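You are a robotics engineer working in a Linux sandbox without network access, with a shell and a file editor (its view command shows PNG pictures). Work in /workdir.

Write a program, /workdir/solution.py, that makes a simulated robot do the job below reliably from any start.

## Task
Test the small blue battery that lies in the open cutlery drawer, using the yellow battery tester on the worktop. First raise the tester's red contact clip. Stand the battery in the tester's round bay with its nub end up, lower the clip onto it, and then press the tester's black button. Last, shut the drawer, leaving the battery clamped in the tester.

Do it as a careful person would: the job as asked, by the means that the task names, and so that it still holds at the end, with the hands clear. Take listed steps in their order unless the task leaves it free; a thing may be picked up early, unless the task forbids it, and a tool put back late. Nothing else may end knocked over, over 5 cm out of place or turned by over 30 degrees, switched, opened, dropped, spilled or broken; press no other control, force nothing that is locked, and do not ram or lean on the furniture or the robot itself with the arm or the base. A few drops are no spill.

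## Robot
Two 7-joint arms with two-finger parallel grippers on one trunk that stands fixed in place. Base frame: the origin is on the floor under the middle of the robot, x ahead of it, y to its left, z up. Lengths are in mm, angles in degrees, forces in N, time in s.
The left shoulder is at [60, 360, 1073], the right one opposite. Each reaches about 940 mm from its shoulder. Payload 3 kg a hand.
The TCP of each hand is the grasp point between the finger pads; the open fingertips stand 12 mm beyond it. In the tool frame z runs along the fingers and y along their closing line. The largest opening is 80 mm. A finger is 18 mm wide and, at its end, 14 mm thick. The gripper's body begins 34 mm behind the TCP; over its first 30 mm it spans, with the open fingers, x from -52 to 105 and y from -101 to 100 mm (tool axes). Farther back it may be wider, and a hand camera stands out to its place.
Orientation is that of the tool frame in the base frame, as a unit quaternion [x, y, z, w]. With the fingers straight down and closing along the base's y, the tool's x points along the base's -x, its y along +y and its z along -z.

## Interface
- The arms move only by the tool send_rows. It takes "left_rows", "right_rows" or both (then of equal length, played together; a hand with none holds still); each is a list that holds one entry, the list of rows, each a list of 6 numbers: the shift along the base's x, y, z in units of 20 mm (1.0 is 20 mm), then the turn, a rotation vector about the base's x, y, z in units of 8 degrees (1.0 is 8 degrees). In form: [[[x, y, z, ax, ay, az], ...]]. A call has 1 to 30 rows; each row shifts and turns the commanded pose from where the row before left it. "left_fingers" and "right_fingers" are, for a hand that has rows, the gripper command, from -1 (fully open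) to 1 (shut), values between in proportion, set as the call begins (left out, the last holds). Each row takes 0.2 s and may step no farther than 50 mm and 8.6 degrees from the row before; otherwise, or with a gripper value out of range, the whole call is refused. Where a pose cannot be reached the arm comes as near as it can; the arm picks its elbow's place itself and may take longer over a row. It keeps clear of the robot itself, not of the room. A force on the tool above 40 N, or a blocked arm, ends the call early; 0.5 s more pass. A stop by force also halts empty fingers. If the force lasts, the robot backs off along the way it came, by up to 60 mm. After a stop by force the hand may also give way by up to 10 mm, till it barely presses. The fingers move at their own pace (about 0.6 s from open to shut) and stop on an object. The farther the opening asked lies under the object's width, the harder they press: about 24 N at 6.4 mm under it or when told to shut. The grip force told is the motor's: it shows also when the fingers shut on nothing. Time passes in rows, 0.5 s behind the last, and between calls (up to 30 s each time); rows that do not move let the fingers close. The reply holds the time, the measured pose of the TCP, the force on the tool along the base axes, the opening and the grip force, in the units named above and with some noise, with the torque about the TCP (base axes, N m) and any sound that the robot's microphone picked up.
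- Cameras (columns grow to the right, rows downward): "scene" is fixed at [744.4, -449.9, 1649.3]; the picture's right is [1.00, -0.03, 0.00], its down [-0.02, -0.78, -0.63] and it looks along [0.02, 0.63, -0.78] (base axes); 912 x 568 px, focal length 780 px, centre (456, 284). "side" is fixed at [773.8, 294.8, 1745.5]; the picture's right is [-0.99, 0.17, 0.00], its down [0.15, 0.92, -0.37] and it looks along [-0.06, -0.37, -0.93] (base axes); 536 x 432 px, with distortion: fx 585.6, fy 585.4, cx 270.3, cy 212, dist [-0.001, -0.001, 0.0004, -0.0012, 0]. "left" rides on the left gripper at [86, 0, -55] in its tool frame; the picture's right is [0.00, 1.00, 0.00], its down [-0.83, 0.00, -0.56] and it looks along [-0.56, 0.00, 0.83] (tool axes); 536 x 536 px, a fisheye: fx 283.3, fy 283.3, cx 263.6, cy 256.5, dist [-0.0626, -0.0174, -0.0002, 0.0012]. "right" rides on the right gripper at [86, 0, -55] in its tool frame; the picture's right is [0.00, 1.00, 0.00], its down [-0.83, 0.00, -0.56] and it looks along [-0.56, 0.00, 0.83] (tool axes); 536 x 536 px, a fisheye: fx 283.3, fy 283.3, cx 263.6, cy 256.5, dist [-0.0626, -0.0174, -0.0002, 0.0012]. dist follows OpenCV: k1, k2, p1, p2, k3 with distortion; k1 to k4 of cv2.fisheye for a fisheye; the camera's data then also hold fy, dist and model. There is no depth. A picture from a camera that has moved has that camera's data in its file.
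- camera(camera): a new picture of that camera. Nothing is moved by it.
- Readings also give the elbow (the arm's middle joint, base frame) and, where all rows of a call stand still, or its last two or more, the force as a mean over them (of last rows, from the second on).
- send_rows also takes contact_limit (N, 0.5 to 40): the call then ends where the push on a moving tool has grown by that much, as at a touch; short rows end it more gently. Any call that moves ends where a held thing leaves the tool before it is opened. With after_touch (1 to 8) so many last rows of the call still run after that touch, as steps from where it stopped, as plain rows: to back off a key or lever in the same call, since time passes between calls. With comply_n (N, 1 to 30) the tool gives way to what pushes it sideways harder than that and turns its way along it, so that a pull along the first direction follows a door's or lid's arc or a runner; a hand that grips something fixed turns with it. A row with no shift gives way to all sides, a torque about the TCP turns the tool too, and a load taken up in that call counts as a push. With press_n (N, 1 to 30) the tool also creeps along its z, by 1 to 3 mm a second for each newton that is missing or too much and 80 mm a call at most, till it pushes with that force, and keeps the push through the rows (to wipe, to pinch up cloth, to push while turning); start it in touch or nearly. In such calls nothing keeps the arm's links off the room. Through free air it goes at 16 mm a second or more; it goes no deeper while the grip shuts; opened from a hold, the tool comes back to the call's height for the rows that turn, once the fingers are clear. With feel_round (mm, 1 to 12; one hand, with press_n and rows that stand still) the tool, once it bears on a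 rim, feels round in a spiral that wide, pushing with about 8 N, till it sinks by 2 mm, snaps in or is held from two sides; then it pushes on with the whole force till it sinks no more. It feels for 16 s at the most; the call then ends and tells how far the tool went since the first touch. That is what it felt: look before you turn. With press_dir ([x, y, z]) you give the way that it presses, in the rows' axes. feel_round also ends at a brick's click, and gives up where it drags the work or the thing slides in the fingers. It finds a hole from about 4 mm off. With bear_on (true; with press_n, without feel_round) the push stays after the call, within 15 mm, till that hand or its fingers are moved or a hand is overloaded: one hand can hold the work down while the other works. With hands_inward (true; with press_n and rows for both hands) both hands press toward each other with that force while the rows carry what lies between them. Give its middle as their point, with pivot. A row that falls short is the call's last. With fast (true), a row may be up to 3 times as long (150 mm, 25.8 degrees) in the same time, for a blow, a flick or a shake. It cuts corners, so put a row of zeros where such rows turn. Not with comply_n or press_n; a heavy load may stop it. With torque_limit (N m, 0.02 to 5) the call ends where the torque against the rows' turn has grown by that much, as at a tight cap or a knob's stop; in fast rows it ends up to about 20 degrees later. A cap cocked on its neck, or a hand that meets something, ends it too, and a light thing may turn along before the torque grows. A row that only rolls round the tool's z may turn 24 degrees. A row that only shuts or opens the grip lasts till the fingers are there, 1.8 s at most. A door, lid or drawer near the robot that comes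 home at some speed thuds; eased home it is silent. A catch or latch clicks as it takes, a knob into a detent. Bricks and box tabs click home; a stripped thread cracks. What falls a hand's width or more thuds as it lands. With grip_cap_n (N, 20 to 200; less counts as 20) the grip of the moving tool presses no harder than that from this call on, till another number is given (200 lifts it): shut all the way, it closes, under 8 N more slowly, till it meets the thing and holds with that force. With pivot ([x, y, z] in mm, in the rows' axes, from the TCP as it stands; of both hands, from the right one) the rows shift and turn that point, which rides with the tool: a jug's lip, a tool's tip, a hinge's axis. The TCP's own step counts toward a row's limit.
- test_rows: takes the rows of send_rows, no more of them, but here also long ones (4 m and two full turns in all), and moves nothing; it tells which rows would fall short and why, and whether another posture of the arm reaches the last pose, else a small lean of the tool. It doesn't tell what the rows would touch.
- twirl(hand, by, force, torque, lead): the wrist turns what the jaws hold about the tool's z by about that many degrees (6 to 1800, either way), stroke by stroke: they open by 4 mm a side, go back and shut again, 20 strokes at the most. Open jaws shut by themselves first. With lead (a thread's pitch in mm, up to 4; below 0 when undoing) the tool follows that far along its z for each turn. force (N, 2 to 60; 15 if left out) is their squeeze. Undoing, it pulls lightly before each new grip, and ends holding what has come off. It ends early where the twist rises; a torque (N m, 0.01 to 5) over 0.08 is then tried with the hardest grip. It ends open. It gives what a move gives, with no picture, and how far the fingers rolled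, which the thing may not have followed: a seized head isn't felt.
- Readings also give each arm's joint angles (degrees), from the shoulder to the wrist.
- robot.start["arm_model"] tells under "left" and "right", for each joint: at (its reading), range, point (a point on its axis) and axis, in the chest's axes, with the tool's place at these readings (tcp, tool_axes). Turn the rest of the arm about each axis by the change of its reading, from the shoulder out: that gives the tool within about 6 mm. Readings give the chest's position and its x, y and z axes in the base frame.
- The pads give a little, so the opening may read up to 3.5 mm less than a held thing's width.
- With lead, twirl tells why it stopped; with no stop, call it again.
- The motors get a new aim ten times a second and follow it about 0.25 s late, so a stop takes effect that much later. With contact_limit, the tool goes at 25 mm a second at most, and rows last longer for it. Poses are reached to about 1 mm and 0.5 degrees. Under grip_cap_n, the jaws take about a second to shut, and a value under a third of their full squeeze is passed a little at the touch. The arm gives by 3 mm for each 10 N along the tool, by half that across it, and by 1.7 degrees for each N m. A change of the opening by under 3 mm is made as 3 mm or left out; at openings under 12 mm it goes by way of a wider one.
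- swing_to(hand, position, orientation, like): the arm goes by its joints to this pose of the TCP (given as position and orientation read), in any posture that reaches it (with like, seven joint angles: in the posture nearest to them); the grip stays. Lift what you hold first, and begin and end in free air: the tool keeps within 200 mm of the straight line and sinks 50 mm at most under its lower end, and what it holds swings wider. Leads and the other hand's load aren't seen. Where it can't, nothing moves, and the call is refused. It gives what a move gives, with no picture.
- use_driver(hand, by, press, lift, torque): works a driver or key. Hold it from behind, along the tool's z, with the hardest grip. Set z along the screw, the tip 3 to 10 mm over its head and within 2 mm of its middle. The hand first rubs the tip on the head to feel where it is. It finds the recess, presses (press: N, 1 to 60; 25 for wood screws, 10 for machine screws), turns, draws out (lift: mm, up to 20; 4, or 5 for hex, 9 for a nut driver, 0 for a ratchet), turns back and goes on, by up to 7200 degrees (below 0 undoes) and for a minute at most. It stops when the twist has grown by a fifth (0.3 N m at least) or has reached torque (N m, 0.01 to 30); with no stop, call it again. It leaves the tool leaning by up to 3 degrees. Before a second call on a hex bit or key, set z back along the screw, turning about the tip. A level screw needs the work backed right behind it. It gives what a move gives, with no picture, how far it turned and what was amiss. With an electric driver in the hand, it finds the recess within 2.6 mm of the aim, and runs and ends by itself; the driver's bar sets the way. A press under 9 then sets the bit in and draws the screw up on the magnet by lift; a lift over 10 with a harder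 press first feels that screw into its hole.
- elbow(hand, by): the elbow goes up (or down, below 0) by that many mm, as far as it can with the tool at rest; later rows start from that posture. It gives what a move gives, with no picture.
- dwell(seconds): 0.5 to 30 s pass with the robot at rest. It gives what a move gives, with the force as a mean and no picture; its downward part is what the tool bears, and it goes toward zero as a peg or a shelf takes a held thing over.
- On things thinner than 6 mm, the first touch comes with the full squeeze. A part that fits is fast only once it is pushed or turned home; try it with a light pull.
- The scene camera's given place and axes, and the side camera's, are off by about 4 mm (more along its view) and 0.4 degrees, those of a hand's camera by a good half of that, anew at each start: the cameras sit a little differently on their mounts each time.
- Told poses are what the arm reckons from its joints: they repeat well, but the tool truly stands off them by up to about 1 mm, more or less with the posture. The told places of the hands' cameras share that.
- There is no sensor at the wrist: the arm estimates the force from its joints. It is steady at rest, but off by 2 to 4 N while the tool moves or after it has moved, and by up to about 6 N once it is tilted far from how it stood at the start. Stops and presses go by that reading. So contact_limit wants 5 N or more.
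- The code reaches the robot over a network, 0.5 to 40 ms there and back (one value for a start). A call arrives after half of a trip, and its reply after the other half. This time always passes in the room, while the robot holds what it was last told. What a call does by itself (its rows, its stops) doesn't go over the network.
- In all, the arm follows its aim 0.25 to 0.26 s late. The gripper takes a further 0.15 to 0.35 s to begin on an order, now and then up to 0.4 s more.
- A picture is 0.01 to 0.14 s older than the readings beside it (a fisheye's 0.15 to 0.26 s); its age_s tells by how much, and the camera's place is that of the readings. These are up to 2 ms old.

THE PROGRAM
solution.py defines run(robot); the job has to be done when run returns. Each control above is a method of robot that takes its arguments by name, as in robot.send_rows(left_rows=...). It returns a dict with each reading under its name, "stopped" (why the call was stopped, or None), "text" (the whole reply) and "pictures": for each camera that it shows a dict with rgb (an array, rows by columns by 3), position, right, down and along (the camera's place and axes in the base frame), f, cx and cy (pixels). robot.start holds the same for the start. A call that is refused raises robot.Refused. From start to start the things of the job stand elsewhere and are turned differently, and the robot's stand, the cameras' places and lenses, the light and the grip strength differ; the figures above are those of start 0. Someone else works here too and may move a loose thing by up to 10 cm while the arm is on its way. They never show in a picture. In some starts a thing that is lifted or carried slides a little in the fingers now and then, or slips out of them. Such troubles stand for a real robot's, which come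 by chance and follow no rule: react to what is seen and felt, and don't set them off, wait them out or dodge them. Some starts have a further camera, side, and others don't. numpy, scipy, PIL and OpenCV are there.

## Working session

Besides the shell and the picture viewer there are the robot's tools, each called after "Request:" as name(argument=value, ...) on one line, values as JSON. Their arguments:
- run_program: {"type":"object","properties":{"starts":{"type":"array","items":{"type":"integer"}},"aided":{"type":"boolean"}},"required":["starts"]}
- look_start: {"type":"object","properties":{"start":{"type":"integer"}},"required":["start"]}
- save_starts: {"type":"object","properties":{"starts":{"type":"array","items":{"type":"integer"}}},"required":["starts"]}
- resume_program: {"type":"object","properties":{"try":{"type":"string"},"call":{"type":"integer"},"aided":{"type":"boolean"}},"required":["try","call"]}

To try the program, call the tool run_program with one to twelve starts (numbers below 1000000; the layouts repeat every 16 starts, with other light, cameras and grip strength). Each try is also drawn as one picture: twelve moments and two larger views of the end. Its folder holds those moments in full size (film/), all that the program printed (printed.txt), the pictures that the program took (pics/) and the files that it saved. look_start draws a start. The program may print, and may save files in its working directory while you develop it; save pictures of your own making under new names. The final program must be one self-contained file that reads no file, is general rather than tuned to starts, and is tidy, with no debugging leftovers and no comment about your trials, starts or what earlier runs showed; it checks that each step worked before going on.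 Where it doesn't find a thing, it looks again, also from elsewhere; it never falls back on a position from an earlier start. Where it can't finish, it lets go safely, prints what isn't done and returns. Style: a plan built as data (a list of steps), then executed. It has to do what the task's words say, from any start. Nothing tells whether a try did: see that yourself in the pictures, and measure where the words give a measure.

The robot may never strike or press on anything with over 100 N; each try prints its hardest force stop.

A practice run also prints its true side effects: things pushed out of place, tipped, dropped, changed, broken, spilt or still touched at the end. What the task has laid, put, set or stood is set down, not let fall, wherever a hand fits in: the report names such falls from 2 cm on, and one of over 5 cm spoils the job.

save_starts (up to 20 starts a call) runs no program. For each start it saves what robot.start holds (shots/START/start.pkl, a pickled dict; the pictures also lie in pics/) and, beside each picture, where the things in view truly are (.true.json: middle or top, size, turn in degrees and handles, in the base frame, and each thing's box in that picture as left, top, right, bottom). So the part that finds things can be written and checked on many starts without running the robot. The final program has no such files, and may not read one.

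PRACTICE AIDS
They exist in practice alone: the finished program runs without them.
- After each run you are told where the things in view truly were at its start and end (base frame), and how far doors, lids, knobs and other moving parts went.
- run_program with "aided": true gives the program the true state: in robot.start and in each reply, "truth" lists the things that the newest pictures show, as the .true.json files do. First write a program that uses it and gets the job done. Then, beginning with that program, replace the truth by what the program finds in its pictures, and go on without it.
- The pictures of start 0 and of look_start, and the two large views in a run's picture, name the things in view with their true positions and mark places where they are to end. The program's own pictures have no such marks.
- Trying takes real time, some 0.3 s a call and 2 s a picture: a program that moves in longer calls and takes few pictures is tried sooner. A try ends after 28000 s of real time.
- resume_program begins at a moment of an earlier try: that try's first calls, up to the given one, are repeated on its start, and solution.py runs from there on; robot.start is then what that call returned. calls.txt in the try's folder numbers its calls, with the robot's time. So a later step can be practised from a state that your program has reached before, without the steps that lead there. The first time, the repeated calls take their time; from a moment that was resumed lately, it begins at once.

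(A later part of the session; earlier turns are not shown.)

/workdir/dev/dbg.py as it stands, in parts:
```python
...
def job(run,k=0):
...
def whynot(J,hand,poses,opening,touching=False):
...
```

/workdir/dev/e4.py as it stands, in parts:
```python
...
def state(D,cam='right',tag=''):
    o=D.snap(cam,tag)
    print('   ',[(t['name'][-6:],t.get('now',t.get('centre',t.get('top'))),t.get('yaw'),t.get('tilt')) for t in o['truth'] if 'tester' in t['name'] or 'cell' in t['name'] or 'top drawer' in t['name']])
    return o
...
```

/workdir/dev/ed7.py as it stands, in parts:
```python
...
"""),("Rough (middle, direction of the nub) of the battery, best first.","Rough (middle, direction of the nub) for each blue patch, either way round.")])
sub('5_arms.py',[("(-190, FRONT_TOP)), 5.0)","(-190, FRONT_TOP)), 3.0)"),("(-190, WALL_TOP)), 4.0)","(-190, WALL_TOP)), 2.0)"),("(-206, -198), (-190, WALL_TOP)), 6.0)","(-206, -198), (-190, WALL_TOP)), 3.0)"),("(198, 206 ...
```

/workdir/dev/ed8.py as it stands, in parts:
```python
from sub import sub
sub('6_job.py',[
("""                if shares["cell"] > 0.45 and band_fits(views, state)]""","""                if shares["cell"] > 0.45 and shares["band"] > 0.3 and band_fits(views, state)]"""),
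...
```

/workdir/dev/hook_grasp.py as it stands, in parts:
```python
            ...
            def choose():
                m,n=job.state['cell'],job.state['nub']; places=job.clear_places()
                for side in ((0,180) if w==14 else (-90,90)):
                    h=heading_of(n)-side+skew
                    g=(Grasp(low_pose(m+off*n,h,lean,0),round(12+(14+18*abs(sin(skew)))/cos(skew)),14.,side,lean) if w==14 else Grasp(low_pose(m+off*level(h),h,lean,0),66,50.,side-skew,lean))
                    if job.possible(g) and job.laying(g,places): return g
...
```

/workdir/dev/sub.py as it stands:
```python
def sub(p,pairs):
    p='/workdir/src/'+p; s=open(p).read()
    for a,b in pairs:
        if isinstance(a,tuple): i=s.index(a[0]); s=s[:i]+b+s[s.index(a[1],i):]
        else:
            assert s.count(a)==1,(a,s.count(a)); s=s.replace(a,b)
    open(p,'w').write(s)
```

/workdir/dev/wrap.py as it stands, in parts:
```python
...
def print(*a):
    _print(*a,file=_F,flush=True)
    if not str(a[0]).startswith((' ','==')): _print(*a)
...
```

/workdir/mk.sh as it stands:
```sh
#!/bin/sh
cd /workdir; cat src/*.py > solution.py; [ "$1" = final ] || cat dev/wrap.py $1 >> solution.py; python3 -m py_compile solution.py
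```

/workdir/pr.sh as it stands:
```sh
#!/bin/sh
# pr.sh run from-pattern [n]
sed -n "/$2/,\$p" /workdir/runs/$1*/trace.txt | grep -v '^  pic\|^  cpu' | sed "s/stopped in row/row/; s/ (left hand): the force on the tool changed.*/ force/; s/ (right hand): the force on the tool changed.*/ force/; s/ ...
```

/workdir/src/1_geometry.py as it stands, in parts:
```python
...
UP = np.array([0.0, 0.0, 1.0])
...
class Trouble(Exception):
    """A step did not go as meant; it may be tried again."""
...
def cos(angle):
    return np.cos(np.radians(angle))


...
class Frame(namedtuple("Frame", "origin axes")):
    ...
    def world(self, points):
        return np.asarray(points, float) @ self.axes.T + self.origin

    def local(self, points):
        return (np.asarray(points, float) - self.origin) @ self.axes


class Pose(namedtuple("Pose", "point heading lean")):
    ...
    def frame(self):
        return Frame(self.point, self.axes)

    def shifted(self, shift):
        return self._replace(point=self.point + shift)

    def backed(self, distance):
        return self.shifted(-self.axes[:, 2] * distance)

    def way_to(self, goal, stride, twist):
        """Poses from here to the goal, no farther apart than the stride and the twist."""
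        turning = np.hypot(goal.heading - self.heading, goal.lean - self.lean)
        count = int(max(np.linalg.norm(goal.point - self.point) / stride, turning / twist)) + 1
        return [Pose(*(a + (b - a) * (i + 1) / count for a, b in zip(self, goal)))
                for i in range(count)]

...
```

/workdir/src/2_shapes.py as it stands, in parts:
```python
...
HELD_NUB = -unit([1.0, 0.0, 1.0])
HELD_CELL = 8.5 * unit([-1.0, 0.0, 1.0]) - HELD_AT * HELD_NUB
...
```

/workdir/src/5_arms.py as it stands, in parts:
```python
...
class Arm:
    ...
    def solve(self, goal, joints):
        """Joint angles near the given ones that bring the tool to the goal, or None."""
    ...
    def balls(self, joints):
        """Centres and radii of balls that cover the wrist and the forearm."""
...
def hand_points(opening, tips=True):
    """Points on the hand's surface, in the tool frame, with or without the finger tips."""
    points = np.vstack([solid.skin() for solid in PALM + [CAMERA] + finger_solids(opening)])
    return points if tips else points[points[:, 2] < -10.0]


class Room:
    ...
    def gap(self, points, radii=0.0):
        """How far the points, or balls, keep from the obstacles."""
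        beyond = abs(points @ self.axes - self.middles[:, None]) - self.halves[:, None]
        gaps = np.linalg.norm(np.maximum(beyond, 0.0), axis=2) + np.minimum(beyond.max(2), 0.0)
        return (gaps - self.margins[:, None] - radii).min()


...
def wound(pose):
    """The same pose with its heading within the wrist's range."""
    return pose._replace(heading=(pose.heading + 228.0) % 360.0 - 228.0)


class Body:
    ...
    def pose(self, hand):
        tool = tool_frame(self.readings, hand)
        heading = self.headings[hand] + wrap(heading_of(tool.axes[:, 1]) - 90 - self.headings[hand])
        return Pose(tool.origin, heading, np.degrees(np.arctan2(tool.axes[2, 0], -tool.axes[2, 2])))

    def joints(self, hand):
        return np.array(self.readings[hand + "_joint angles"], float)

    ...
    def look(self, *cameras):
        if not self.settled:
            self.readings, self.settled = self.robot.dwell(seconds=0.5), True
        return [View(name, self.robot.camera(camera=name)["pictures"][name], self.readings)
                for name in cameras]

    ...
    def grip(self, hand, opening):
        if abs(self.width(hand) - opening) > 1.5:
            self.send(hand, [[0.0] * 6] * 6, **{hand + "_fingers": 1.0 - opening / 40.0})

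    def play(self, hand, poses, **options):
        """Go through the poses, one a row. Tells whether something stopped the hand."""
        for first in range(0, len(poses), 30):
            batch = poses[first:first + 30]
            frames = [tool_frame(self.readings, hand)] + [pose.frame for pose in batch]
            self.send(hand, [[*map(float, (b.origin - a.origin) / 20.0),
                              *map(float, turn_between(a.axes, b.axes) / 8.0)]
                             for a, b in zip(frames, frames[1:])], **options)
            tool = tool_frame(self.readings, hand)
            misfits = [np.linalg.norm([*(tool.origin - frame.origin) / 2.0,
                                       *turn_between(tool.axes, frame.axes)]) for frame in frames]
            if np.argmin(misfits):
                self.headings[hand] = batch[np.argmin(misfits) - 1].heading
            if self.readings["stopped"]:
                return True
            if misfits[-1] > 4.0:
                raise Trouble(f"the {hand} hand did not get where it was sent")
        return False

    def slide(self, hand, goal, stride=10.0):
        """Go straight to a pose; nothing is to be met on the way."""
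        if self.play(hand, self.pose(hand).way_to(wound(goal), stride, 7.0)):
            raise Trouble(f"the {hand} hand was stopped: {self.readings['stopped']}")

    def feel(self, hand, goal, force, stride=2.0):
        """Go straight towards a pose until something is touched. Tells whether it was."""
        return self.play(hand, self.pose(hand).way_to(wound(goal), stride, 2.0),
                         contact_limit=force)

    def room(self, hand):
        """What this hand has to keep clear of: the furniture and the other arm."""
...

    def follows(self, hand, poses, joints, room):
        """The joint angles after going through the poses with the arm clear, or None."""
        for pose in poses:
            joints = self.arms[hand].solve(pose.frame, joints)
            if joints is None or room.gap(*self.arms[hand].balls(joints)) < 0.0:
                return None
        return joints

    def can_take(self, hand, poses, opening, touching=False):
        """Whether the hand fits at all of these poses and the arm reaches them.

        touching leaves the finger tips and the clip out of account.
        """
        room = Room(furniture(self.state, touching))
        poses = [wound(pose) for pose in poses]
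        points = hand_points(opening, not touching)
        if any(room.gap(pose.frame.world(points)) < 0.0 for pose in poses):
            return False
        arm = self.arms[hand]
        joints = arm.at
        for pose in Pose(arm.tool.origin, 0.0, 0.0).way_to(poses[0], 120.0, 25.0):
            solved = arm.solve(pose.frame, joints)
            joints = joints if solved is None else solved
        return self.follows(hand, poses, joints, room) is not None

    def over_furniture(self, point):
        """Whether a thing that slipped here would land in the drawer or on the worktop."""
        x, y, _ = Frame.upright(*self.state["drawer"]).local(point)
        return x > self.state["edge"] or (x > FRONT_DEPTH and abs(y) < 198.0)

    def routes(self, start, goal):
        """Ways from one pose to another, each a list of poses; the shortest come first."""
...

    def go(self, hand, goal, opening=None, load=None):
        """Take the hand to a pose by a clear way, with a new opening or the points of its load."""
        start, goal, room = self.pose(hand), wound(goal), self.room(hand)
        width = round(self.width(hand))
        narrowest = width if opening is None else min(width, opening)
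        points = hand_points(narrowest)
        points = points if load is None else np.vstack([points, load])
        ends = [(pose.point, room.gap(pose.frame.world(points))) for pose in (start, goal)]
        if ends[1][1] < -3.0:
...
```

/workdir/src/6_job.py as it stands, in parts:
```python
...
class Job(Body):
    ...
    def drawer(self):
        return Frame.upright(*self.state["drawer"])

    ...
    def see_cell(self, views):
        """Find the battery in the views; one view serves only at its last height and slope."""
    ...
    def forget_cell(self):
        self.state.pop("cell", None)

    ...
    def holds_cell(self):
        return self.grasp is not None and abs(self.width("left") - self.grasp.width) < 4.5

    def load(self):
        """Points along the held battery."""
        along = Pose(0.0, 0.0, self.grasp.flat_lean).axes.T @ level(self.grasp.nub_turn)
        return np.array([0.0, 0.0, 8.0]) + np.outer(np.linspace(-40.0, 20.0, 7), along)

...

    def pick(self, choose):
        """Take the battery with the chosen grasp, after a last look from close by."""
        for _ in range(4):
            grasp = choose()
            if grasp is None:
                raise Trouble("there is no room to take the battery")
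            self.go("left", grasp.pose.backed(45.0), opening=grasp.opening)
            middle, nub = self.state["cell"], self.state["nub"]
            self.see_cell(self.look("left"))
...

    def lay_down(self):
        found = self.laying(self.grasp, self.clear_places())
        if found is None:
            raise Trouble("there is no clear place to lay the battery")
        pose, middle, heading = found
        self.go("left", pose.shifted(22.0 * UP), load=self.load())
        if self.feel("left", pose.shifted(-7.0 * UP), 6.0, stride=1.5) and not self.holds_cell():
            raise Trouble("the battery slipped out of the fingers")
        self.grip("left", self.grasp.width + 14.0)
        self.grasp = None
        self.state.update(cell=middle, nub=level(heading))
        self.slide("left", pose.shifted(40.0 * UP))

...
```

```bash
cd /workdir; ./pr.sh 018_start39 '== [345]' 24 | grep -v "fit" | cut -c1-150;  ./pr.sh 018_start48 '== [345]' 60 | grep -v "fit" | grep -B2 "Could" | cut -c1-150; cd dev; cat > h7.py <<'EOF'
from dbg import *
for run in ('018_start39','018_start48'):
    F=pickle.load(open(f'/workdir/runs/{run}/fail.pkl','rb'))[0]
    for k in range(len(F)):
        J,f,L=job(run,k); p=J.pose('left').backed(-45); room=J.room('left'); j=J.arms['left'].solve(p.frame,J.joints('left'))
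        if j is None: print(run,'ik',J.joints('left'))
        else:
            c,r=J.arms['left'].balls(j); g=[round(room.gap(c[i:i+1],r[i])) for i in range(len(r))]; print(run,min(g),np.argmin(g),j.round(),J.drawer.local(c[np.argmin(g)]).round())
        whynot(J,'left',[p.backed(45),p],30)
EOF
python3 h7.py | sed 's/np.float64//g'
```

```text
== 5 take the battery by its nub end (call 30)
 c31 t46.4 l n6 {f0.35} p[506.5 -110.3 988.5] h0 l-3 F[0.6, -0.3, 0.4] w26.5 J[58 21 -12 104 2 54 45] 
 c32 t51.5 l n23 p[644.7 -92.8 822.8] h-151 l45 F[1.3, 0.6, 2.4] w26.5 J[53 51 -11 85 -53 46 -65] 
Could not take the battery by its nub end: the arm cannot reach the battery that way.
== 2 find the battery (call 34)
 c35 t58.0 l n23 p[506.9 29.5 988. ] h0 l-3 F[0.7, -1.3, 0.6] w26.5 J[47 6 -10 125 -1 47 38] 
 c36 t60.3 l n6 {f-1.0} p[506.7 29.7 988.8] h0 l-3 F[0.1, -1.3, 0.4] w79.8 J[47 6 -10 125 -1 47 38] 
 c39 t63.0 l n5 p[507. -111.5 988.4] h-0 l-3 F[1.4, 0.4, -0.1] w79.8 J[54 21 -8 103 1 54 46] 
== 5 take the battery by its nub end (call 41)
 c42 t67.0 l n6 {f0.35} p[506.8 -111.4 988.3] h-0 l-3 F[0.5, 0.0, -0.5] w25.8 J[54 21 -8 103 1 54 46] 
 c43 t71.7 l n21 p[647.9 -97.5 822.5] h-138 l45 F[0.4, -0.2, 0.9] w25.8 J[51 56 -6 74 -48 60 -62] 
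 c33 t54.9 l n6 {f-0.6000000000000001} p[506.7 -65.1 989.7] h0 l-3 F[1.2, 0.0, 1.2] w63.8 J[49 16 -6 111 -1 51 44] 
 c34 t57.2 l n9 p[696.5 90.2 832.5] h11 l-32 F[0.3, -0.8, 1.8] w63.8 J[49 42 -28 111 -20 7 62] 
Could not lay the battery handy: the arm cannot reach the battery that way.
--
 c44 t74.0 l n6 {f-0.6000000000000001} p[507.1 -65.4 989.6] h-0 l-3 F[1.1, -0.5, 0.4] w63.8 J[46 16 -2 111 -2 52 45] 
 c45 t76.3 l n9 p[697.1 84.2 833.1] h23 l-32 F[0.3, -0.9, 2.1] w63.8 J[52 43 -30 107 -23 16 77] 
Could not lay the battery handy: the arm cannot reach the battery that way.
--
 c55 t93.0 l n6 {f-0.6000000000000001} p[506.3 -65.5 990.1] h0 l-3 F[-0.3, 1.7, 1.8] w63.8 J[45 15 -1 111 -2 51 46] 
 c56 t95.3 l n9 p[689.7 88.2 832. ] h11 l-32 F[0.3, -0.5, 2.0] w63.8 J[50 41 -28 112 -25 7 66] 
Could not lay the battery handy: the arm cannot reach the battery that way.
018_start39 -8 6 [ 50.  56. -12.  81. -53.  44. -66.] [ -9. -21.   5.]
gaps [(26.3), (2.0)] ball 29 13 ball -1 6 [ 35.  57.  11.  79. -72.  54. -60.]
018_start39 -4 6 [ 48.  60.  -7.  72. -48.  57. -62.] [ -6. -61.   9.]
gaps [(22.4), (1.3)] ball 31 13 ball 2 6 [ 36.  61.  11.  70. -65.  64. -58.]
018_start48 -9 6 [ 45.  49. -26. 104. -19.   6.  62.] [35. 91.  2.]
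gaps [(16.1), (2.8)] ball 41 6 ball 10 6 [ 28.  46.  -9. 100. -55.  13.  86.]
018_start48 -1 6 [ 48.  50. -28. 102. -22.  14.  76.] [39. 76.  9.]
gaps [(18.5), (3.4)] ball 50 6 ball 18 6 [ 27.  46.  -5.  98. -56.  24.  97.]
018_start48 -10 6 [ 46.  48. -26. 105. -23.   5.  66.] [29. 98.  2.]
gaps [(17.3), (2.7)] ball 42 6 ball 9 6 [ 29.  45. -10. 101. -57.  13.  89.]
```

```bash
cd /workdir; sed -n 30,34p runs/018_start48/calls.txt; cat > solution.py <<'EOF'
def run(robot):
    s=robot.start; print(s['left_joint angles'],s['left_elbow'],s['time_s'])
    for by in (40,40,150,150):
        r=robot.elbow(hand='left',by=by); print(r['left_joint angles'],r['left_elbow'],r['left_position'],r['time_s'],r['stopped'],[l for l in r['text'].split('\n') if not l.startswith(('left','right','chest','time'))])
EOF
```

```text
30 45.8 s send_rows
31 46.8 s dwell
32 46.8 s camera
33 54.9 s send_rows
34 57.2 s send_rows
```

Request:
resume_program(try="018_start48", call=34)

```text
start 48: the program ran to its end; ended at 61 s after 4 calls; force stops 0; side effects: none; picture: runs/019_start48/film.png
truly, at the start (base frame, mm): battery tester contact clip middle [874.0, 1.0, 993.0], turned to -0.0 degrees (shut 0.0, open 110.0); alkaline cell middle [721.0, 96.0, 785.0], turned -78.0 degrees; battery tester bay top [876.0, -2.0, 940.0], turned -150.0 degrees; battery tester button middle [856.0, 32.0, 939.0], slid to -0.0 (shut 0.0, open 2.0); galley top drawer middle [678.0, 9.0, 792.0], slid to 300.0 (shut 0.0, open 377.0); microwave power dial middle [901.0, 417.0, 1094.0], turned to 180.0 degrees (shut 0.0, open 180.0)
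truly, at the end (base frame, mm): battery tester contact clip middle [887.0, -22.0, 1010.0], turned to 102.7 degrees (shut 0.0, open 110.0); alkaline cell middle [721.0, 96.0, 785.0], turned -78.0 degrees; battery tester bay top [876.0, -2.0, 940.0], turned -150.0 degrees; battery tester button middle [856.0, 31.0, 939.0], slid to -0.0 (shut 0.0, open 2.0); galley top drawer middle [678.0, 9.0, 792.0], slid to 300.0 (shut 0.0, open 377.0); fork middle [617.0, 101.0, 780.0], turned -91.0 degrees; fork middle [625.0, 142.0, 780.0], turned -91.0 degrees; fork middle [622.0, 182.0, 780.0], turned -92.0 degrees; dessert spoon middle [617.0, -108.0, 783.0], turned -89.0 degrees; battery tester middle [901.0, 30.0, 948.0], turned -150.0 degrees; dessert spoon middle [633.0, -161.0, 783.0], turned -89.0 degrees; battery tester needle middle [927.0, 38.0, 940.0], turned to 0.0 degrees (shut 0.0, open 96.0); galley second drawer middle [978.0, 9.0, 673.0], slid to 0.0 (shut 0.0, open 377.0); galley third drawer middle [978.0, 9.0, 553.0], slid to 0.0 (shut 0.0, open 377.0); microwave timer dial middle [901.0, 417.0, 1002.0], turned to 0.0 degrees (shut 0.0, open 300.0); mini oven door middle [289.0, -662.0, 1071.0], turned to -0.0 degrees (shut 0.0, open 88.0)
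truly, parts that move: battery tester contact clip turns from 0 (shut) to 110 (open) degrees: -0 at the start, -0 to 102.7 on the way, 102.7 at the end; battery tester button slides from 0 (shut) to 2 (open) mm: -0 at the start, -0 to -0 on the way, -0 at the end; galley top drawer slides from 0 (shut) to 377 (open) mm: 300 at the start, 300 to 300 on the way, 300 at the end; microwave power dial turns from 0 (shut) to 180 (open) degrees: 180 at the start, 180 to 180 on the way, 180 at the end; mini oven door turns from 0 (shut) to 88 (open) degrees: -0 at the start, -0 to -0 on the way, -0 at the end; battery tester needle turns from 0 (shut) to 96 (open) degrees: 0 at the start, 0 to 0 on the way, 0 at the end; microwave timer dial turns from 0 (shut) to 300 (open) degrees: 0 at the start, 0 to 0 on the way, 0 at the end; galley second drawer slides from 0 (shut) to 377 (open) mm: 0 at the start, 0 to 0 on the way, 0 at the end
[49.1, 41.7, -27.9, 111.0, -20.5, 6.6, 62.3] [262.0, 184.9, 1260.0] 57.2
[43.9, 40.4, -23.4, 109.7, -34.4, 8.4, 72.9] [272.0, 201.9, 1264.9] [696.2, 89.4, 832.1] 58.3 None []
[30.8, 38.5, -10.2, 107.0, -54.6, 13.9, 86.4] [291.1, 239.0, 1269.8] [696.2, 89.5, 831.8] 59.4 None []
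[30.7, 38.5, -10.1, 107.1, -54.5, 13.8, 86.2] [290.8, 240.0, 1270.0] [696.0, 89.5, 831.6] 60.2 None []
[30.8, 38.5, -10.1, 107.1, -54.5, 13.8, 86.2] [291.1, 238.9, 1270.1] [696.0, 89.4, 831.6] 61.0 None []
```

```bash
cd /workdir/dev; cat > ed9.py <<'EOF'
from sub import sub
s=open('/workdir/src/5_arms.py').read(); i=s.index("    def go(self, hand, goal")
s=s[:i]+'''    def clear_way(self, hand, goal, opening, load):
        """The corners of a clear way to the goal, or None; one with room to spare comes first."""
        start, room = self.pose(hand), self.room(hand)
        points = hand_points(opening) if load is None else np.vstack([hand_points(opening), load])
        ends = [(pose.point, room.gap(pose.frame.world(points))) for pose in (start, goal)]
        if ends[1][1] < -3.0:
            return None

        def clear(pose, wanted):
            needed = min(gap - 1.5 + 0.05 * np.linalg.norm(pose.point - end) for end, gap in ends)
            return (room.gap(pose.frame.world(points)) >= min(needed, wanted)
                    and (load is None or wanted < 10.0 or self.over_furniture(pose.point)))

        least = min(3.0, ends[0][1] - 1.5, ends[1][1] - 1.5)
        for wanted, route in product((10.0, least), self.routes(start, goal)):
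            legs = [(a, b) for a, b in zip([start] + route, route)
                    if len(a.way_to(b, 0.5, 0.5)) > 1]
            poses = [pose for a, b in legs for pose in a.way_to(b, 12.0, 4.0)]
            if all(clear(pose, wanted) for pose in poses) and self.reaches(hand, poses[::-2][::-1]):
                return [b for _, b in legs]
        return None

    def go(self, hand, goal, opening=None, load=None):
        """Take the hand to a pose by a clear way, with a new opening or the points of its load."""
        width = round(self.width(hand))
        narrowest = width if opening is None else min(width, opening)
        way = self.clear_way(hand, wound(goal), narrowest, load)
        if way is None:
            self.raise_elbow(hand)
            way = self.clear_way(hand, wound(goal), narrowest, load)
        if way is None:
            raise Trouble(f"there is no clear way for the {hand} hand")
        if narrowest < width:
            self.grip(hand, narrowest)
        for pose in way:
            self.slide(hand, pose, 35.0 if load is None else 25.0)
        if opening is not None:
            self.grip(hand, opening)


'''
open('/workdir/src/5_arms.py','w').write(s)
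sub('5_arms.py',[(("    def follows(","    def can_take("),'''    def follows(self, hand, poses, joints, room):
        """Whether the arm, from these joint angles on, gets through the poses and stays clear."""
        for pose in poses:
            joints = self.arms[hand].solve(pose.frame, joints)
            if joints is None or room.gap(*self.arms[hand].balls(joints)) < 0.0:
                return False
        return True

    def reaches(self, hand, poses):
        return self.follows(hand, poses, self.joints(hand), self.room(hand))

'''),
("        return self.follows(hand, poses, joints, room) is not None\n","        return self.follows(hand, poses, joints, room)\n"),
("    def play(self, hand, poses, **options):",'''    def raise_elbow(self, hand):
        self.readings, self.settled = self.robot.elbow(hand=hand, by=150.0), False

    def play(self, hand, poses, **options):''')])
sub('6_job.py',[(("    def pick(self, choose):","    def lay_down("),'''    def close_in(self, choose):
        """Bring the hand before the battery, with a last look from there. Gives the grasp."""
        for _ in range(4):
            grasp = choose()
            if grasp is None:
                raise Trouble("there is no room to take the battery")
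            try:
                self.go("left", grasp.pose.backed(45.0), opening=grasp.opening)
                if not self.reaches("left", [grasp.pose]):
                    self.raise_elbow("left")
                if not self.reaches("left", [grasp.pose]):
                    raise Trouble("the arm cannot reach the battery that way")
            except Trouble:
                self.failed_grasps.append(grasp.pose)
                raise
            middle, nub = self.state["cell"], self.state["nub"]
            self.see_cell(self.look("left"))
            shift = self.state["cell"] - middle
            if np.linalg.norm(shift) < 4.0 and self.state["nub"] @ nub > cos(6.0):
                return grasp._replace(pose=grasp.pose.shifted(shift))
        raise Trouble("the battery does not stay in its place")

    def pick(self, choose):
        """Take the battery with the chosen grasp; if it lies flat, feel for what it lies on."""
        grasp = self.close_in(choose)
        pose = grasp.pose
        if self.state["nub"][2]:
            blocked = self.feel("left", pose, 7.0, stride=4.0)
        else:
            blocked = self.feel("left", pose.shifted(9.0 * UP), 7.0, stride=5.0)
            if not blocked and self.feel("left", pose.shifted(-7.0 * UP), 6.0, stride=1.0):
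                blocked = self.pose("left").point[2] > pose.point[2] + 8.0
                self.slide("left", self.pose("left").shifted(0.7 * UP))
        if not blocked:
            self.grip("left", 0)
            self.grasp, self.held = grasp, (HELD_CELL, HELD_NUB)
            self.forget_cell()
        if not self.holds_cell():
            self.grasp = None
            self.failed_grasps.append(pose)
            self.grip("left", grasp.opening)
        self.slide("left", pose.shifted(5.0 * UP).backed(25.0))
        if not self.holds_cell():
            raise Trouble("the fingers did not get hold of the battery")

''')])
EOF
python3 ed9.py; cd ..; ./mk.sh; for f in 2_shapes:62 4_finding:70 4_finding:237 6_job:19 6_job:49; do sed -n "${f#*:}p" src/${f%:*}.py; done; awk 'length>100' src/6_job.py src/5_arms.py
```

```text
    """(name, solid, frame) for each part of the tester and the battery, where the state has them."""
        places = best + grid(shifts, shifts, range(-12, 13, 4) if len(heights) > 1 else (0,), shifts)
    return np.where(view.shows(pixels), sample(edges.astype(np.float32), pixels[None])[0], 0.3).mean()
        ways = [(middle + HELD_AT * (nub - turn(UP * skew) @ nub), heading_of(nub) + skew, 45.0 - rise)
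        pose = Pose.placing(np.array([-0.1 * lean, draw * (36.0 - span / 2), 6.0]), spot, heading, lean)
        ways = [(middle + HELD_AT * (nub - turn(UP * skew) @ nub), heading_of(nub) + skew, 45.0 - rise)
        pose = Pose.placing(np.array([-0.1 * lean, draw * (36.0 - span / 2), 6.0]), spot, heading, lean)
        """Look for the battery in the drawer, on the worktop, in the bay and deeper in the drawer."""
        """(middle, heading) on the drawer's floor where the battery could be taken to stand it up."""
            middle = self.drawer.world([self.state["edge"] / 2 + 8.0, y, DRAWER_FLOOR + CELL_RADIUS])
            return Pose.placing(UPPER_TIP, self.drawer.world([x, 0.0, z]), self.state["drawer"][3], 0.0)
```

```bash
cd /workdir; ls; cat mk.sh; wc -l src/*; awk 'length>100{print FILENAME": "FNR": "length}' src/*.py
```

```text
__pycache__
crop.py
dev
mk.sh
mont.py
pics
pr.sh
runs
shots
solution.py
src
start0
summ.py
v
#!/bin/sh
cd /workdir; cat src/*.py > solution.py; [ "$1" = final ] || cat dev/wrap.py $1 >> solution.py; python3 -m py_compile solution.py
  180 src/1_geometry.py
   71 src/2_shapes.py
  175 src/3_vision.py
  239 src/4_finding.py
  280 src/5_arms.py
  645 src/6_job.py
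 1590 total
src/2_shapes.py: 62: 101
src/4_finding.py: 70: 101
src/4_finding.py: 237: 102
src/6_job.py: 19: 103
src/6_job.py: 49: 104
src/6_job.py: 316: 102
src/6_job.py: 365: 102
src/6_job.py: 369: 101
src/6_job.py: 540: 104
```

```bash
cd /workdir; cat src/1_geometry.py src/2_shapes.py src/3_vision.py
```

```text
"""Test the blue battery from the cutlery drawer in the yellow tester, then shut the drawer.

Things are found by fitting models of their shapes to the pictures. Moves are checked against a
model of the arms and the furniture before they are made. PLAN, at the end, lists the steps.
Lengths are in mm and angles in degrees; positions are in the base frame unless noted.
"""
from collections import namedtuple
from functools import lru_cache
from itertools import product

import cv2
import numpy as np
from scipy.spatial import ConvexHull
from scipy.spatial.transform import Rotation

UP = np.array([0.0, 0.0, 1.0])
HANDS = ("left", "right")


class Trouble(Exception):
    """A step did not go as meant; it may be tried again."""


# ------------------------------------------------------------------------------------ geometry

def unit(vectors):
    vectors = np.asarray(vectors, float)
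    return vectors / (np.linalg.norm(vectors, axis=-1, keepdims=True) + 1e-12)


def sin(angle):
    return np.sin(np.radians(angle))


def cos(angle):
    return np.cos(np.radians(angle))


def wrap(angle):
    return (angle + 180.0) % 360.0 - 180.0


def level(heading):
    """The horizontal unit vector with this heading."""
    return np.array([cos(heading), sin(heading), 0.0])


def heading_of(vector):
    return np.degrees(np.arctan2(vector[1], vector[0]))


def rise_of(vector):
    return np.degrees(np.arcsin(np.clip(unit(vector)[2], -1.0, 1.0)))


def turn(vector):
    """The rotation matrix of a rotation vector."""
    return cv2.Rodrigues(np.radians(np.asarray(vector, float)))[0]


def turn_between(first, second):
    """The rotation vector that takes one set of axes to another."""
    return Rotation.from_matrix(second @ first.T).as_rotvec(degrees=True)


def grid(*ranges):
    return np.array(list(product(*ranges)), float)


class Frame(namedtuple("Frame", "origin axes")):
    """A rigid placement; the columns of axes are its x, y and z."""

    @staticmethod
    def upright(x, y, z, heading):
        return Frame(np.array([x, y, z], float), turn(UP * heading))

    def world(self, points):
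        return np.asarray(points, float) @ self.axes.T + self.origin

    def local(self, points):
        return (np.asarray(points, float) - self.origin) @ self.axes


class Pose(namedtuple("Pose", "point heading lean")):
    """A hand pose with a level closing line.

    The hand leans back towards its heading with the camera on its upper side; with a negative
    lean it leans the opposite way with the camera on its lower side.
    """

    @property
    def axes(self):
        out = level(self.heading)
        x = UP * sin(self.lean) - out * cos(self.lean)
        z = -UP * cos(self.lean) - out * sin(self.lean)
        return np.column_stack([x, level(self.heading + 90.0), z])

    @property
    def frame(self):
        return Frame(self.point, self.axes)

    def shifted(self, shift):
        return self._replace(point=self.point + shift)

    def backed(self, distance):
        return self.shifted(-self.axes[:, 2] * distance)

    def way_to(self, goal, stride, twist):
        """Poses from here to the goal, no farther apart than the stride and the twist."""
        turning = np.hypot(goal.heading - self.heading, goal.lean - self.lean)
        count = int(max(np.linalg.norm(goal.point - self.point) / stride, turning / twist)) + 1
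        return [Pose(*(a + (b - a) * (i + 1) / count for a, b in zip(self, goal)))
                for i in range(count)]

    @staticmethod
    def placing(spot, target, heading, lean):
        """The pose that brings a spot of the tool frame to a target."""
        pose = Pose(np.asarray(target, float), heading, lean)
        return pose.shifted(-pose.axes @ spot)


class Solid:
    """A convex part, with points sampled along its edges."""

    def __init__(self, corners, colour=None, spacing=2.0):
        hull = ConvexHull(corners)
        self.colour = colour
        self.normals, self.offsets = hull.equations[:, :3], hull.equations[:, 3]
        self.middle = hull.points.mean(0)
        self.radius = np.linalg.norm(hull.points - self.middle, axis=1).max()
        samples = []
        for face, (simplex, neighbours) in enumerate(zip(hull.simplices, hull.neighbors)):
            for opposite, other in enumerate(neighbours):
                if face < other and self.normals[face] @ self.normals[other] < 0.9999:
                    a, b = hull.points[np.delete(simplex, opposite)]
                    count = int(np.ceil(np.linalg.norm(b - a) / spacing))
                    samples += [(a + (b - a) * (i + 0.5) / count, unit(b - a), (face, other))
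                                for i in range(count)]
        self.points, self.tangents, self.faces = (np.array(column) for column in zip(*samples))

    def skin(self, spacing=12.0):
        """Points spread over the edges and faces."""
        points = grid(*[np.linspace(low, high, int((high - low) / spacing) + 2)
                        for low, high in zip(self.points.min(0), self.points.max(0))])
        depth = (points @ self.normals.T + self.offsets).max(1)
        return np.vstack([self.points, points[(depth < 0.01) & (depth > -2.0)]])

    def outline(self, eye):
        """The points of the silhouette as seen from the eye, and their outward directions."""
        facing = self.normals @ eye + self.offsets > 0
        rim = facing[self.faces[:, 0]] != facing[self.faces[:, 1]]
        points = self.points[rim]
        outward = unit(np.cross(self.tangents[rim], points - eye))
        return points, outward * np.sign(((points - self.middle) * outward).sum(1))[:, None]

    def hides(self, eye, points, grown):
        """Which points lie behind this part, grown by a margin, as seen from the eye."""
        height = self.normals @ eye + self.offsets - grown
        rate = (points - eye) @ self.normals.T
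        crossing = -height / np.where(abs(rate) < 1e-9, 1e-9, rate)
        enter = np.where(rate < 0, crossing, 0.0).max(1)
        leave = np.where(rate >= 0, crossing, 1.0).min(1)
        return np.maximum(enter, 0.0) < np.minimum(leave, 1.0)


def box(xs, ys, zs, rounding=0.0):
    """The corners of a box whose edges may be rounded."""
    corners = grid(*[(low + rounding, high - rounding) for low, high in (xs, ys, zs)])
    if not rounding:
        return corners
    octant = np.unique(np.round([[cos(a) * cos(b), sin(a) * cos(b), sin(b)]
                                 for a, b in product((0, 30, 60, 90), repeat=2)], 9), axis=0)
    return np.vstack([c + rounding * octant * np.sign(c - corners.mean(0)) for c in corners])


def cylinder(x, y, radius, zs):
    return np.array([[x + radius * cos(a), y + radius * sin(a), z]
                     for a in range(0, 360, 10) for z in zs])


# ------------------------------------------------------------------------- shapes of the things

# Tester frame: on the worktop under the bay, x towards the dial, y towards the button.
BAY_FLOOR, BAY_RIM = 30.0, 47.5
HINGE = np.array([0.0, -16.0, 81.0])
BUTTON = np.array([0.0, 39.5, 30.5])
DIAL = np.array([58.4, 15.8, 27.0])
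TESTER = [Solid(box((-17, 93.3), (-19.8, 50.7), (0, 25.7), 4.0), "yellow", 3.0),
          Solid(cylinder(*DIAL[:2], 30.5, (26, DIAL[2])), "plain", 4.0),
          Solid(cylinder(*BUTTON[:2], 7.8, (26.3, BUTTON[2])), "black"),
          Solid(box((-11.1, 11.1), (-11.1, 11.1), (26, BAY_RIM), 1.5), "black", 1.5),
          Solid(box((-5.6, 5.6), (-18.8, -14.2), (26, 77)), "black")]
CLIP = Solid(box((-9, 9), (0.6, 42.6), (1.2, 4.7)), "red")

# Battery frame: at its middle, z towards the nub, which is at the end with the black band.
CELL_RADIUS, CELL_HALF = 7.0, 25.0
CELL_BODY = Solid(cylinder(0, 0, CELL_RADIUS, (-CELL_HALF, 11.5)), "blue", 1.5)
CELL_BAND = Solid(cylinder(0, 0, CELL_RADIUS, (11.5, 23.5)), "black", 1.5)
IN_BAY = np.array([0.0, 0.0, BAY_FLOOR + CELL_HALF])

# Drawer frame: over the middle of its front face at the worktop's height, x into the cupboard.
DRAWER_FLOOR = -132.0
FRONT_TOP, WALL_TOP = -45.0, -60.0
FRONT_DEPTH = 30.0
HANDLE, HANDLE_RADIUS = np.array([-31.0, 0.0, -102.0]), 6.0
OVERHANG, WORKTOP_UNDERSIDE = 18.0, -38.0

# Tool frame.
LENS, LENS_AXIS = np.array([86.0, 0.0, -55.0]), unit([-0.5624, 0.0, 0.8269])
PALM = [Solid(box((-20, 20), (-101, 101), (-100, -34)), spacing=8.0),
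        Solid(box((-52, -20), (-16, 16), (-82, -42)), spacing=6.0)]
CAMERA = Solid(np.array([[x, y, z] for x, z in ((78, -61), (97, -50), (111, -72), (93, -83))
                         for y in (-13, 13)], float), spacing=6.0)

UPPER_TIP, LOWER_TIP = np.array([9.0, 0.0, 12.0]), np.array([-9.0, 0.0, 12.0])
LOWER_SIDE = np.array([-9.0, 0.0, 0.0])
# To be stood up, the battery is held near its nub end, at 45 degrees to the fingers.
HELD_AT = 15.0
HELD_NUB = -unit([1.0, 0.0, 1.0])
HELD_CELL = 8.5 * unit([-1.0, 0.0, 1.0]) - HELD_AT * HELD_NUB


@lru_cache(maxsize=None)
def finger_solids(opening):
    tip = box((-9, 9), (0, 14), (-6, 12))
    knuckle = np.vstack([grid((-9, 9), (8, 15), (-6,)), grid((-11, 11), (10, 26), (-22, -34))])
    return [Solid((part + [0, opening / 2, 0]) * [1, side, 1], spacing=4.0)
            for side in (-1, 1) for part in (tip, knuckle)]


def clip_frame(tester, angle):
    return Frame(tester.world(HINGE), tester.axes @ turn([angle, 0.0, 0.0]))


def cell_frame(centre, nub):
    z = unit(nub)
    x = unit(np.cross([0.6, 0.5, 0.62], z))
    return Frame(centre, np.column_stack([x, np.cross(z, x), z]))


def placed_parts(state):
    """(name, solid, frame) for each part of the tester and the battery, where the state has them."""
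    tester = Frame.upright(*state["tester"])
    parts = [("tester", solid, tester) for solid in TESTER]
    parts.append(("clip", CLIP, clip_frame(tester, state["clip"][0])))
    if "cell" in state:
        cell = cell_frame(state["cell"], state["nub"])
        parts += [("cell", CELL_BODY, cell), ("band", CELL_BAND, cell)]
    return parts


# ------------------------------------------------------------------------------------ pictures

class View:
    """A white-balanced picture with its camera and the hands that may be in the way."""

    def __init__(self, name, picture, readings):
        self.name = name
        axes = np.column_stack([picture[key] for key in ("right", "down", "along")])
        self.told = Frame(np.array(picture["position"], float), axes)
        self.focal = np.array([picture["f"], picture.get("fy", picture["f"])])
        self.centre = np.array([picture["cx"], picture["cy"]])
        self.fisheye = picture.get("model") == "fisheye"
        self.distortion = picture.get("dist")
        self.hands = []
        for hand in HANDS:
            tool = tool_frame(readings, hand)
            solids = PALM + finger_solids(round(readings[hand + "_width"]))
            self.hands += [(solid, tool) for solid in solids + [CAMERA] * (hand != name)]

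        rgb = cv2.GaussianBlur(np.asarray(picture["rgb"], np.float32), (0, 0), 0.6)
        lit = rgb[(rgb.min(2) > 50) & (rgb.max(2) < 240)]
        self.rgb = rgb / np.median(lit / lit.mean(1, keepdims=True), axis=0)
        r, g, b = cv2.split(self.rgb)
        total = r + g + b + 30.0
        yellow = (np.minimum(r, 1.4 * g) - b) / total / 0.35
        self.maps = {"yellow": yellow, "plain": -yellow, "red": (r - g) / total / 0.4,
                     "blue": (b - r) / total / 0.3, "black": -np.log(total / 400.0) / 1.2}

    def camera(self, state):
        """The camera's frame, corrected for how it sits on its mount."""
        mount = state.get(self.name + " mount")
        if mount is None:
            return self.told
        return Frame(self.told.world(mount[:3]), self.told.axes @ turn(mount[3:]))

    def bend(self, angle):
        return angle * np.polyval([*self.distortion[::-1], 1.0], angle * angle)

    def project(self, points, state):
        seen = self.camera(state).local(points)
        if self.fisheye:
            radius = np.hypot(seen[..., 0], seen[..., 1]) + 1e-9
            scale = self.bend(np.minimum(np.arctan2(radius, seen[..., 2]), 1.4)) / radius
        else:
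            scale = 1.0 / np.maximum(seen[..., 2], 1.0)
        return self.centre + self.focal * seen[..., :2] * scale[..., None]

    def rays(self, pixels, state):
        flat = (np.asarray(pixels, float) - self.centre) / self.focal
        radius = np.linalg.norm(flat, axis=-1, keepdims=True) + 1e-9
        angles = np.linspace(0.0, 1.3, 200)
        angle = np.interp(radius, self.bend(angles), angles) if self.fisheye else np.arctan(radius)
        seen = np.concatenate([flat / radius * np.sin(angle), np.cos(angle)], axis=-1)
        return seen @ self.camera(state).axes.T

    def shows(self, pixels):
        size = np.array(self.rgb.shape[1::-1])
        inside = ((pixels > 3) & (pixels < size - 4)).all(-1)
        if self.fisheye:
            inside &= np.linalg.norm(pixels - self.centre, axis=-1) < 0.51 * size[0]
        return inside

    def hidden(self, points, state):
        """Which points are behind a hand."""
        eye = self.camera(state).origin
        return np.any([solid.hides(tool.local(eye), tool.local(points), 1.5)
                       for solid, tool in self.hands], axis=0)


def tool_frame(readings, hand):
    return Frame(np.array(readings[hand + "_position"], float),
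                 Rotation.from_quat(readings[hand + "_orientation"]).as_matrix())


def sample(image, pixels):
    """The image's values at pixel positions of any shape."""
    flat = pixels.reshape(-1, pixels.shape[-2], 2).astype(np.float32)
    values = cv2.remap(image, flat, None, cv2.INTER_LINEAR, borderMode=cv2.BORDER_REPLICATE)
    return values.reshape(pixels.shape[:-1] + image.shape[2:])


Match = namedtuple("Match", "view part points normals pixels weights scale")


def match_outlines(view, state, names, reach):
    """For each visible outline point of the parts, the edge within reach (mm) that fits best."""
    parts = placed_parts(state)
    eye = view.camera(state).origin
    matches = []
    for index, (name, solid, frame) in enumerate(parts):
        points, outward = solid.outline(frame.local(eye))
        if name not in names or not len(points):
            continue
        spots = frame.world(points)
        pixels = view.project(spots, state)
        free = view.shows(pixels) & ~view.hidden(spots, state)
        for _, other, place in parts:
            if other is not solid:
                free &= ~other.hides(place.local(eye), place.local(spots + unit(eye - spots)), 0.2)
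        if not free.any():
            continue
        points, pixels = points[free], pixels[free]
        normals = view.project(frame.world(points + outward[free]), state) - pixels
        scale = np.linalg.norm(normals, axis=1).mean()
        span = max(2.0, reach * scale)
        normals = unit(normals)
        steps = np.arange(-span - 1.0, span + 1.01, 0.25)
        line = pixels[:, None] + normals[:, None] * steps[:, None]
        colour, rgb = sample(view.maps[solid.colour], line), sample(view.rgb, line)
        fall = np.clip((colour[:, :-8] - colour[:, 8:]) / 0.3, 0.0, 1.0)
        change = np.linalg.norm(rgb[:, :-8] - rgb[:, 8:], axis=2)
        steps = steps[4:-4]
        strength = fall * change
        best = (fall * np.sqrt(change) * np.exp(-0.7 * (steps / span) ** 2)).argmax(1)
        near = abs(steps - steps[best][:, None]) <= 1.5
        peak = (strength * near).max(1)
        crest = np.clip(strength * near - 0.6 * peak[:, None], 0.0, None) + 1e-9
        offsets = (crest * steps).sum(1) / crest.sum(1)
        weights = np.clip((peak - 6.0) / 25.0, 0.0, 1.0)
        matches.append(Match(view, index, points, normals, pixels + normals * offsets[:, None],
                             weights, scale))
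    return matches


def misses(match, state, parts):
    seen = match.view.project(parts[match.part][2].world(match.points), state)
    return ((seen - match.pixels) * match.normals).sum(1)


def refine(views, state, slack, reaches=(6.0, 4.0, 2.5, 1.5, 1.2)):
    """Fit the outlines of the tester, the battery or both to the views.

    slack tells how far each entry of the state may be off; other entries stay. Gives the new
    state and, for each kind of part, the share of its outline that then lies on an edge.
    """
    def varied(change):
        new, used = dict(state), 0
        for key, leeway in slack.items():
            new[key] = state[key] + change[used:used + len(state[key])] * leeway
            used += len(state[key])
        return new

    def errors(change):
        new = varied(change)
        parts = placed_parts(new)
        return np.concatenate([misses(match, new, parts) for match in matches])

    change = np.zeros(sum(len(state[key]) for key in slack))
    names = ["tester", "clip"] * ("tester" in slack) + ["cell", "band"] * ("cell" in slack)
    for reach in reaches:
        matches = [match for view in views
                   for match in match_outlines(view, varied(change), names, reach)]
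        if not matches:
            return state, dict.fromkeys(names, 0.0)
        owners = np.repeat(range(len(matches)), [len(match.points) for match in matches])
        trust = np.concatenate([match.weights for match in matches])
        grain = np.array([max(1.0, 0.6 * match.scale) for match in matches])[owners]
        now = errors(change)
        slopes = [(errors(change + 0.01 * step) - now) / 0.01 for step in np.eye(len(change))]
        # Blur makes each outline seem a little wider or narrower; that is solved for too.
        system = np.column_stack(slopes + [0.3 * np.eye(len(matches))[owners]])
        now -= system[:, :len(change)] @ change
        solution = np.concatenate([change, np.zeros(len(matches))])
        for _ in range(6):
            misfit = (now + system @ solution) / (0.5 * reach * grain)
            weights = 0.2 * trust / grain ** 2 / (1.0 + misfit ** 2)
            normal = system.T @ (system * weights[:, None]) + np.eye(len(solution))
            solution = -np.linalg.solve(normal, system.T @ (now * weights))
        change = solution[:len(change)]
    good = (abs(errors(change)) < grain) & (trust > 0.2)
    kinds = np.array([placed_parts(state)[match.part][0] for match in matches])[owners]
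    return varied(change), {name: good[kinds == name].sum() / max((kinds == name).sum(), 15)
                            for name in names}
```

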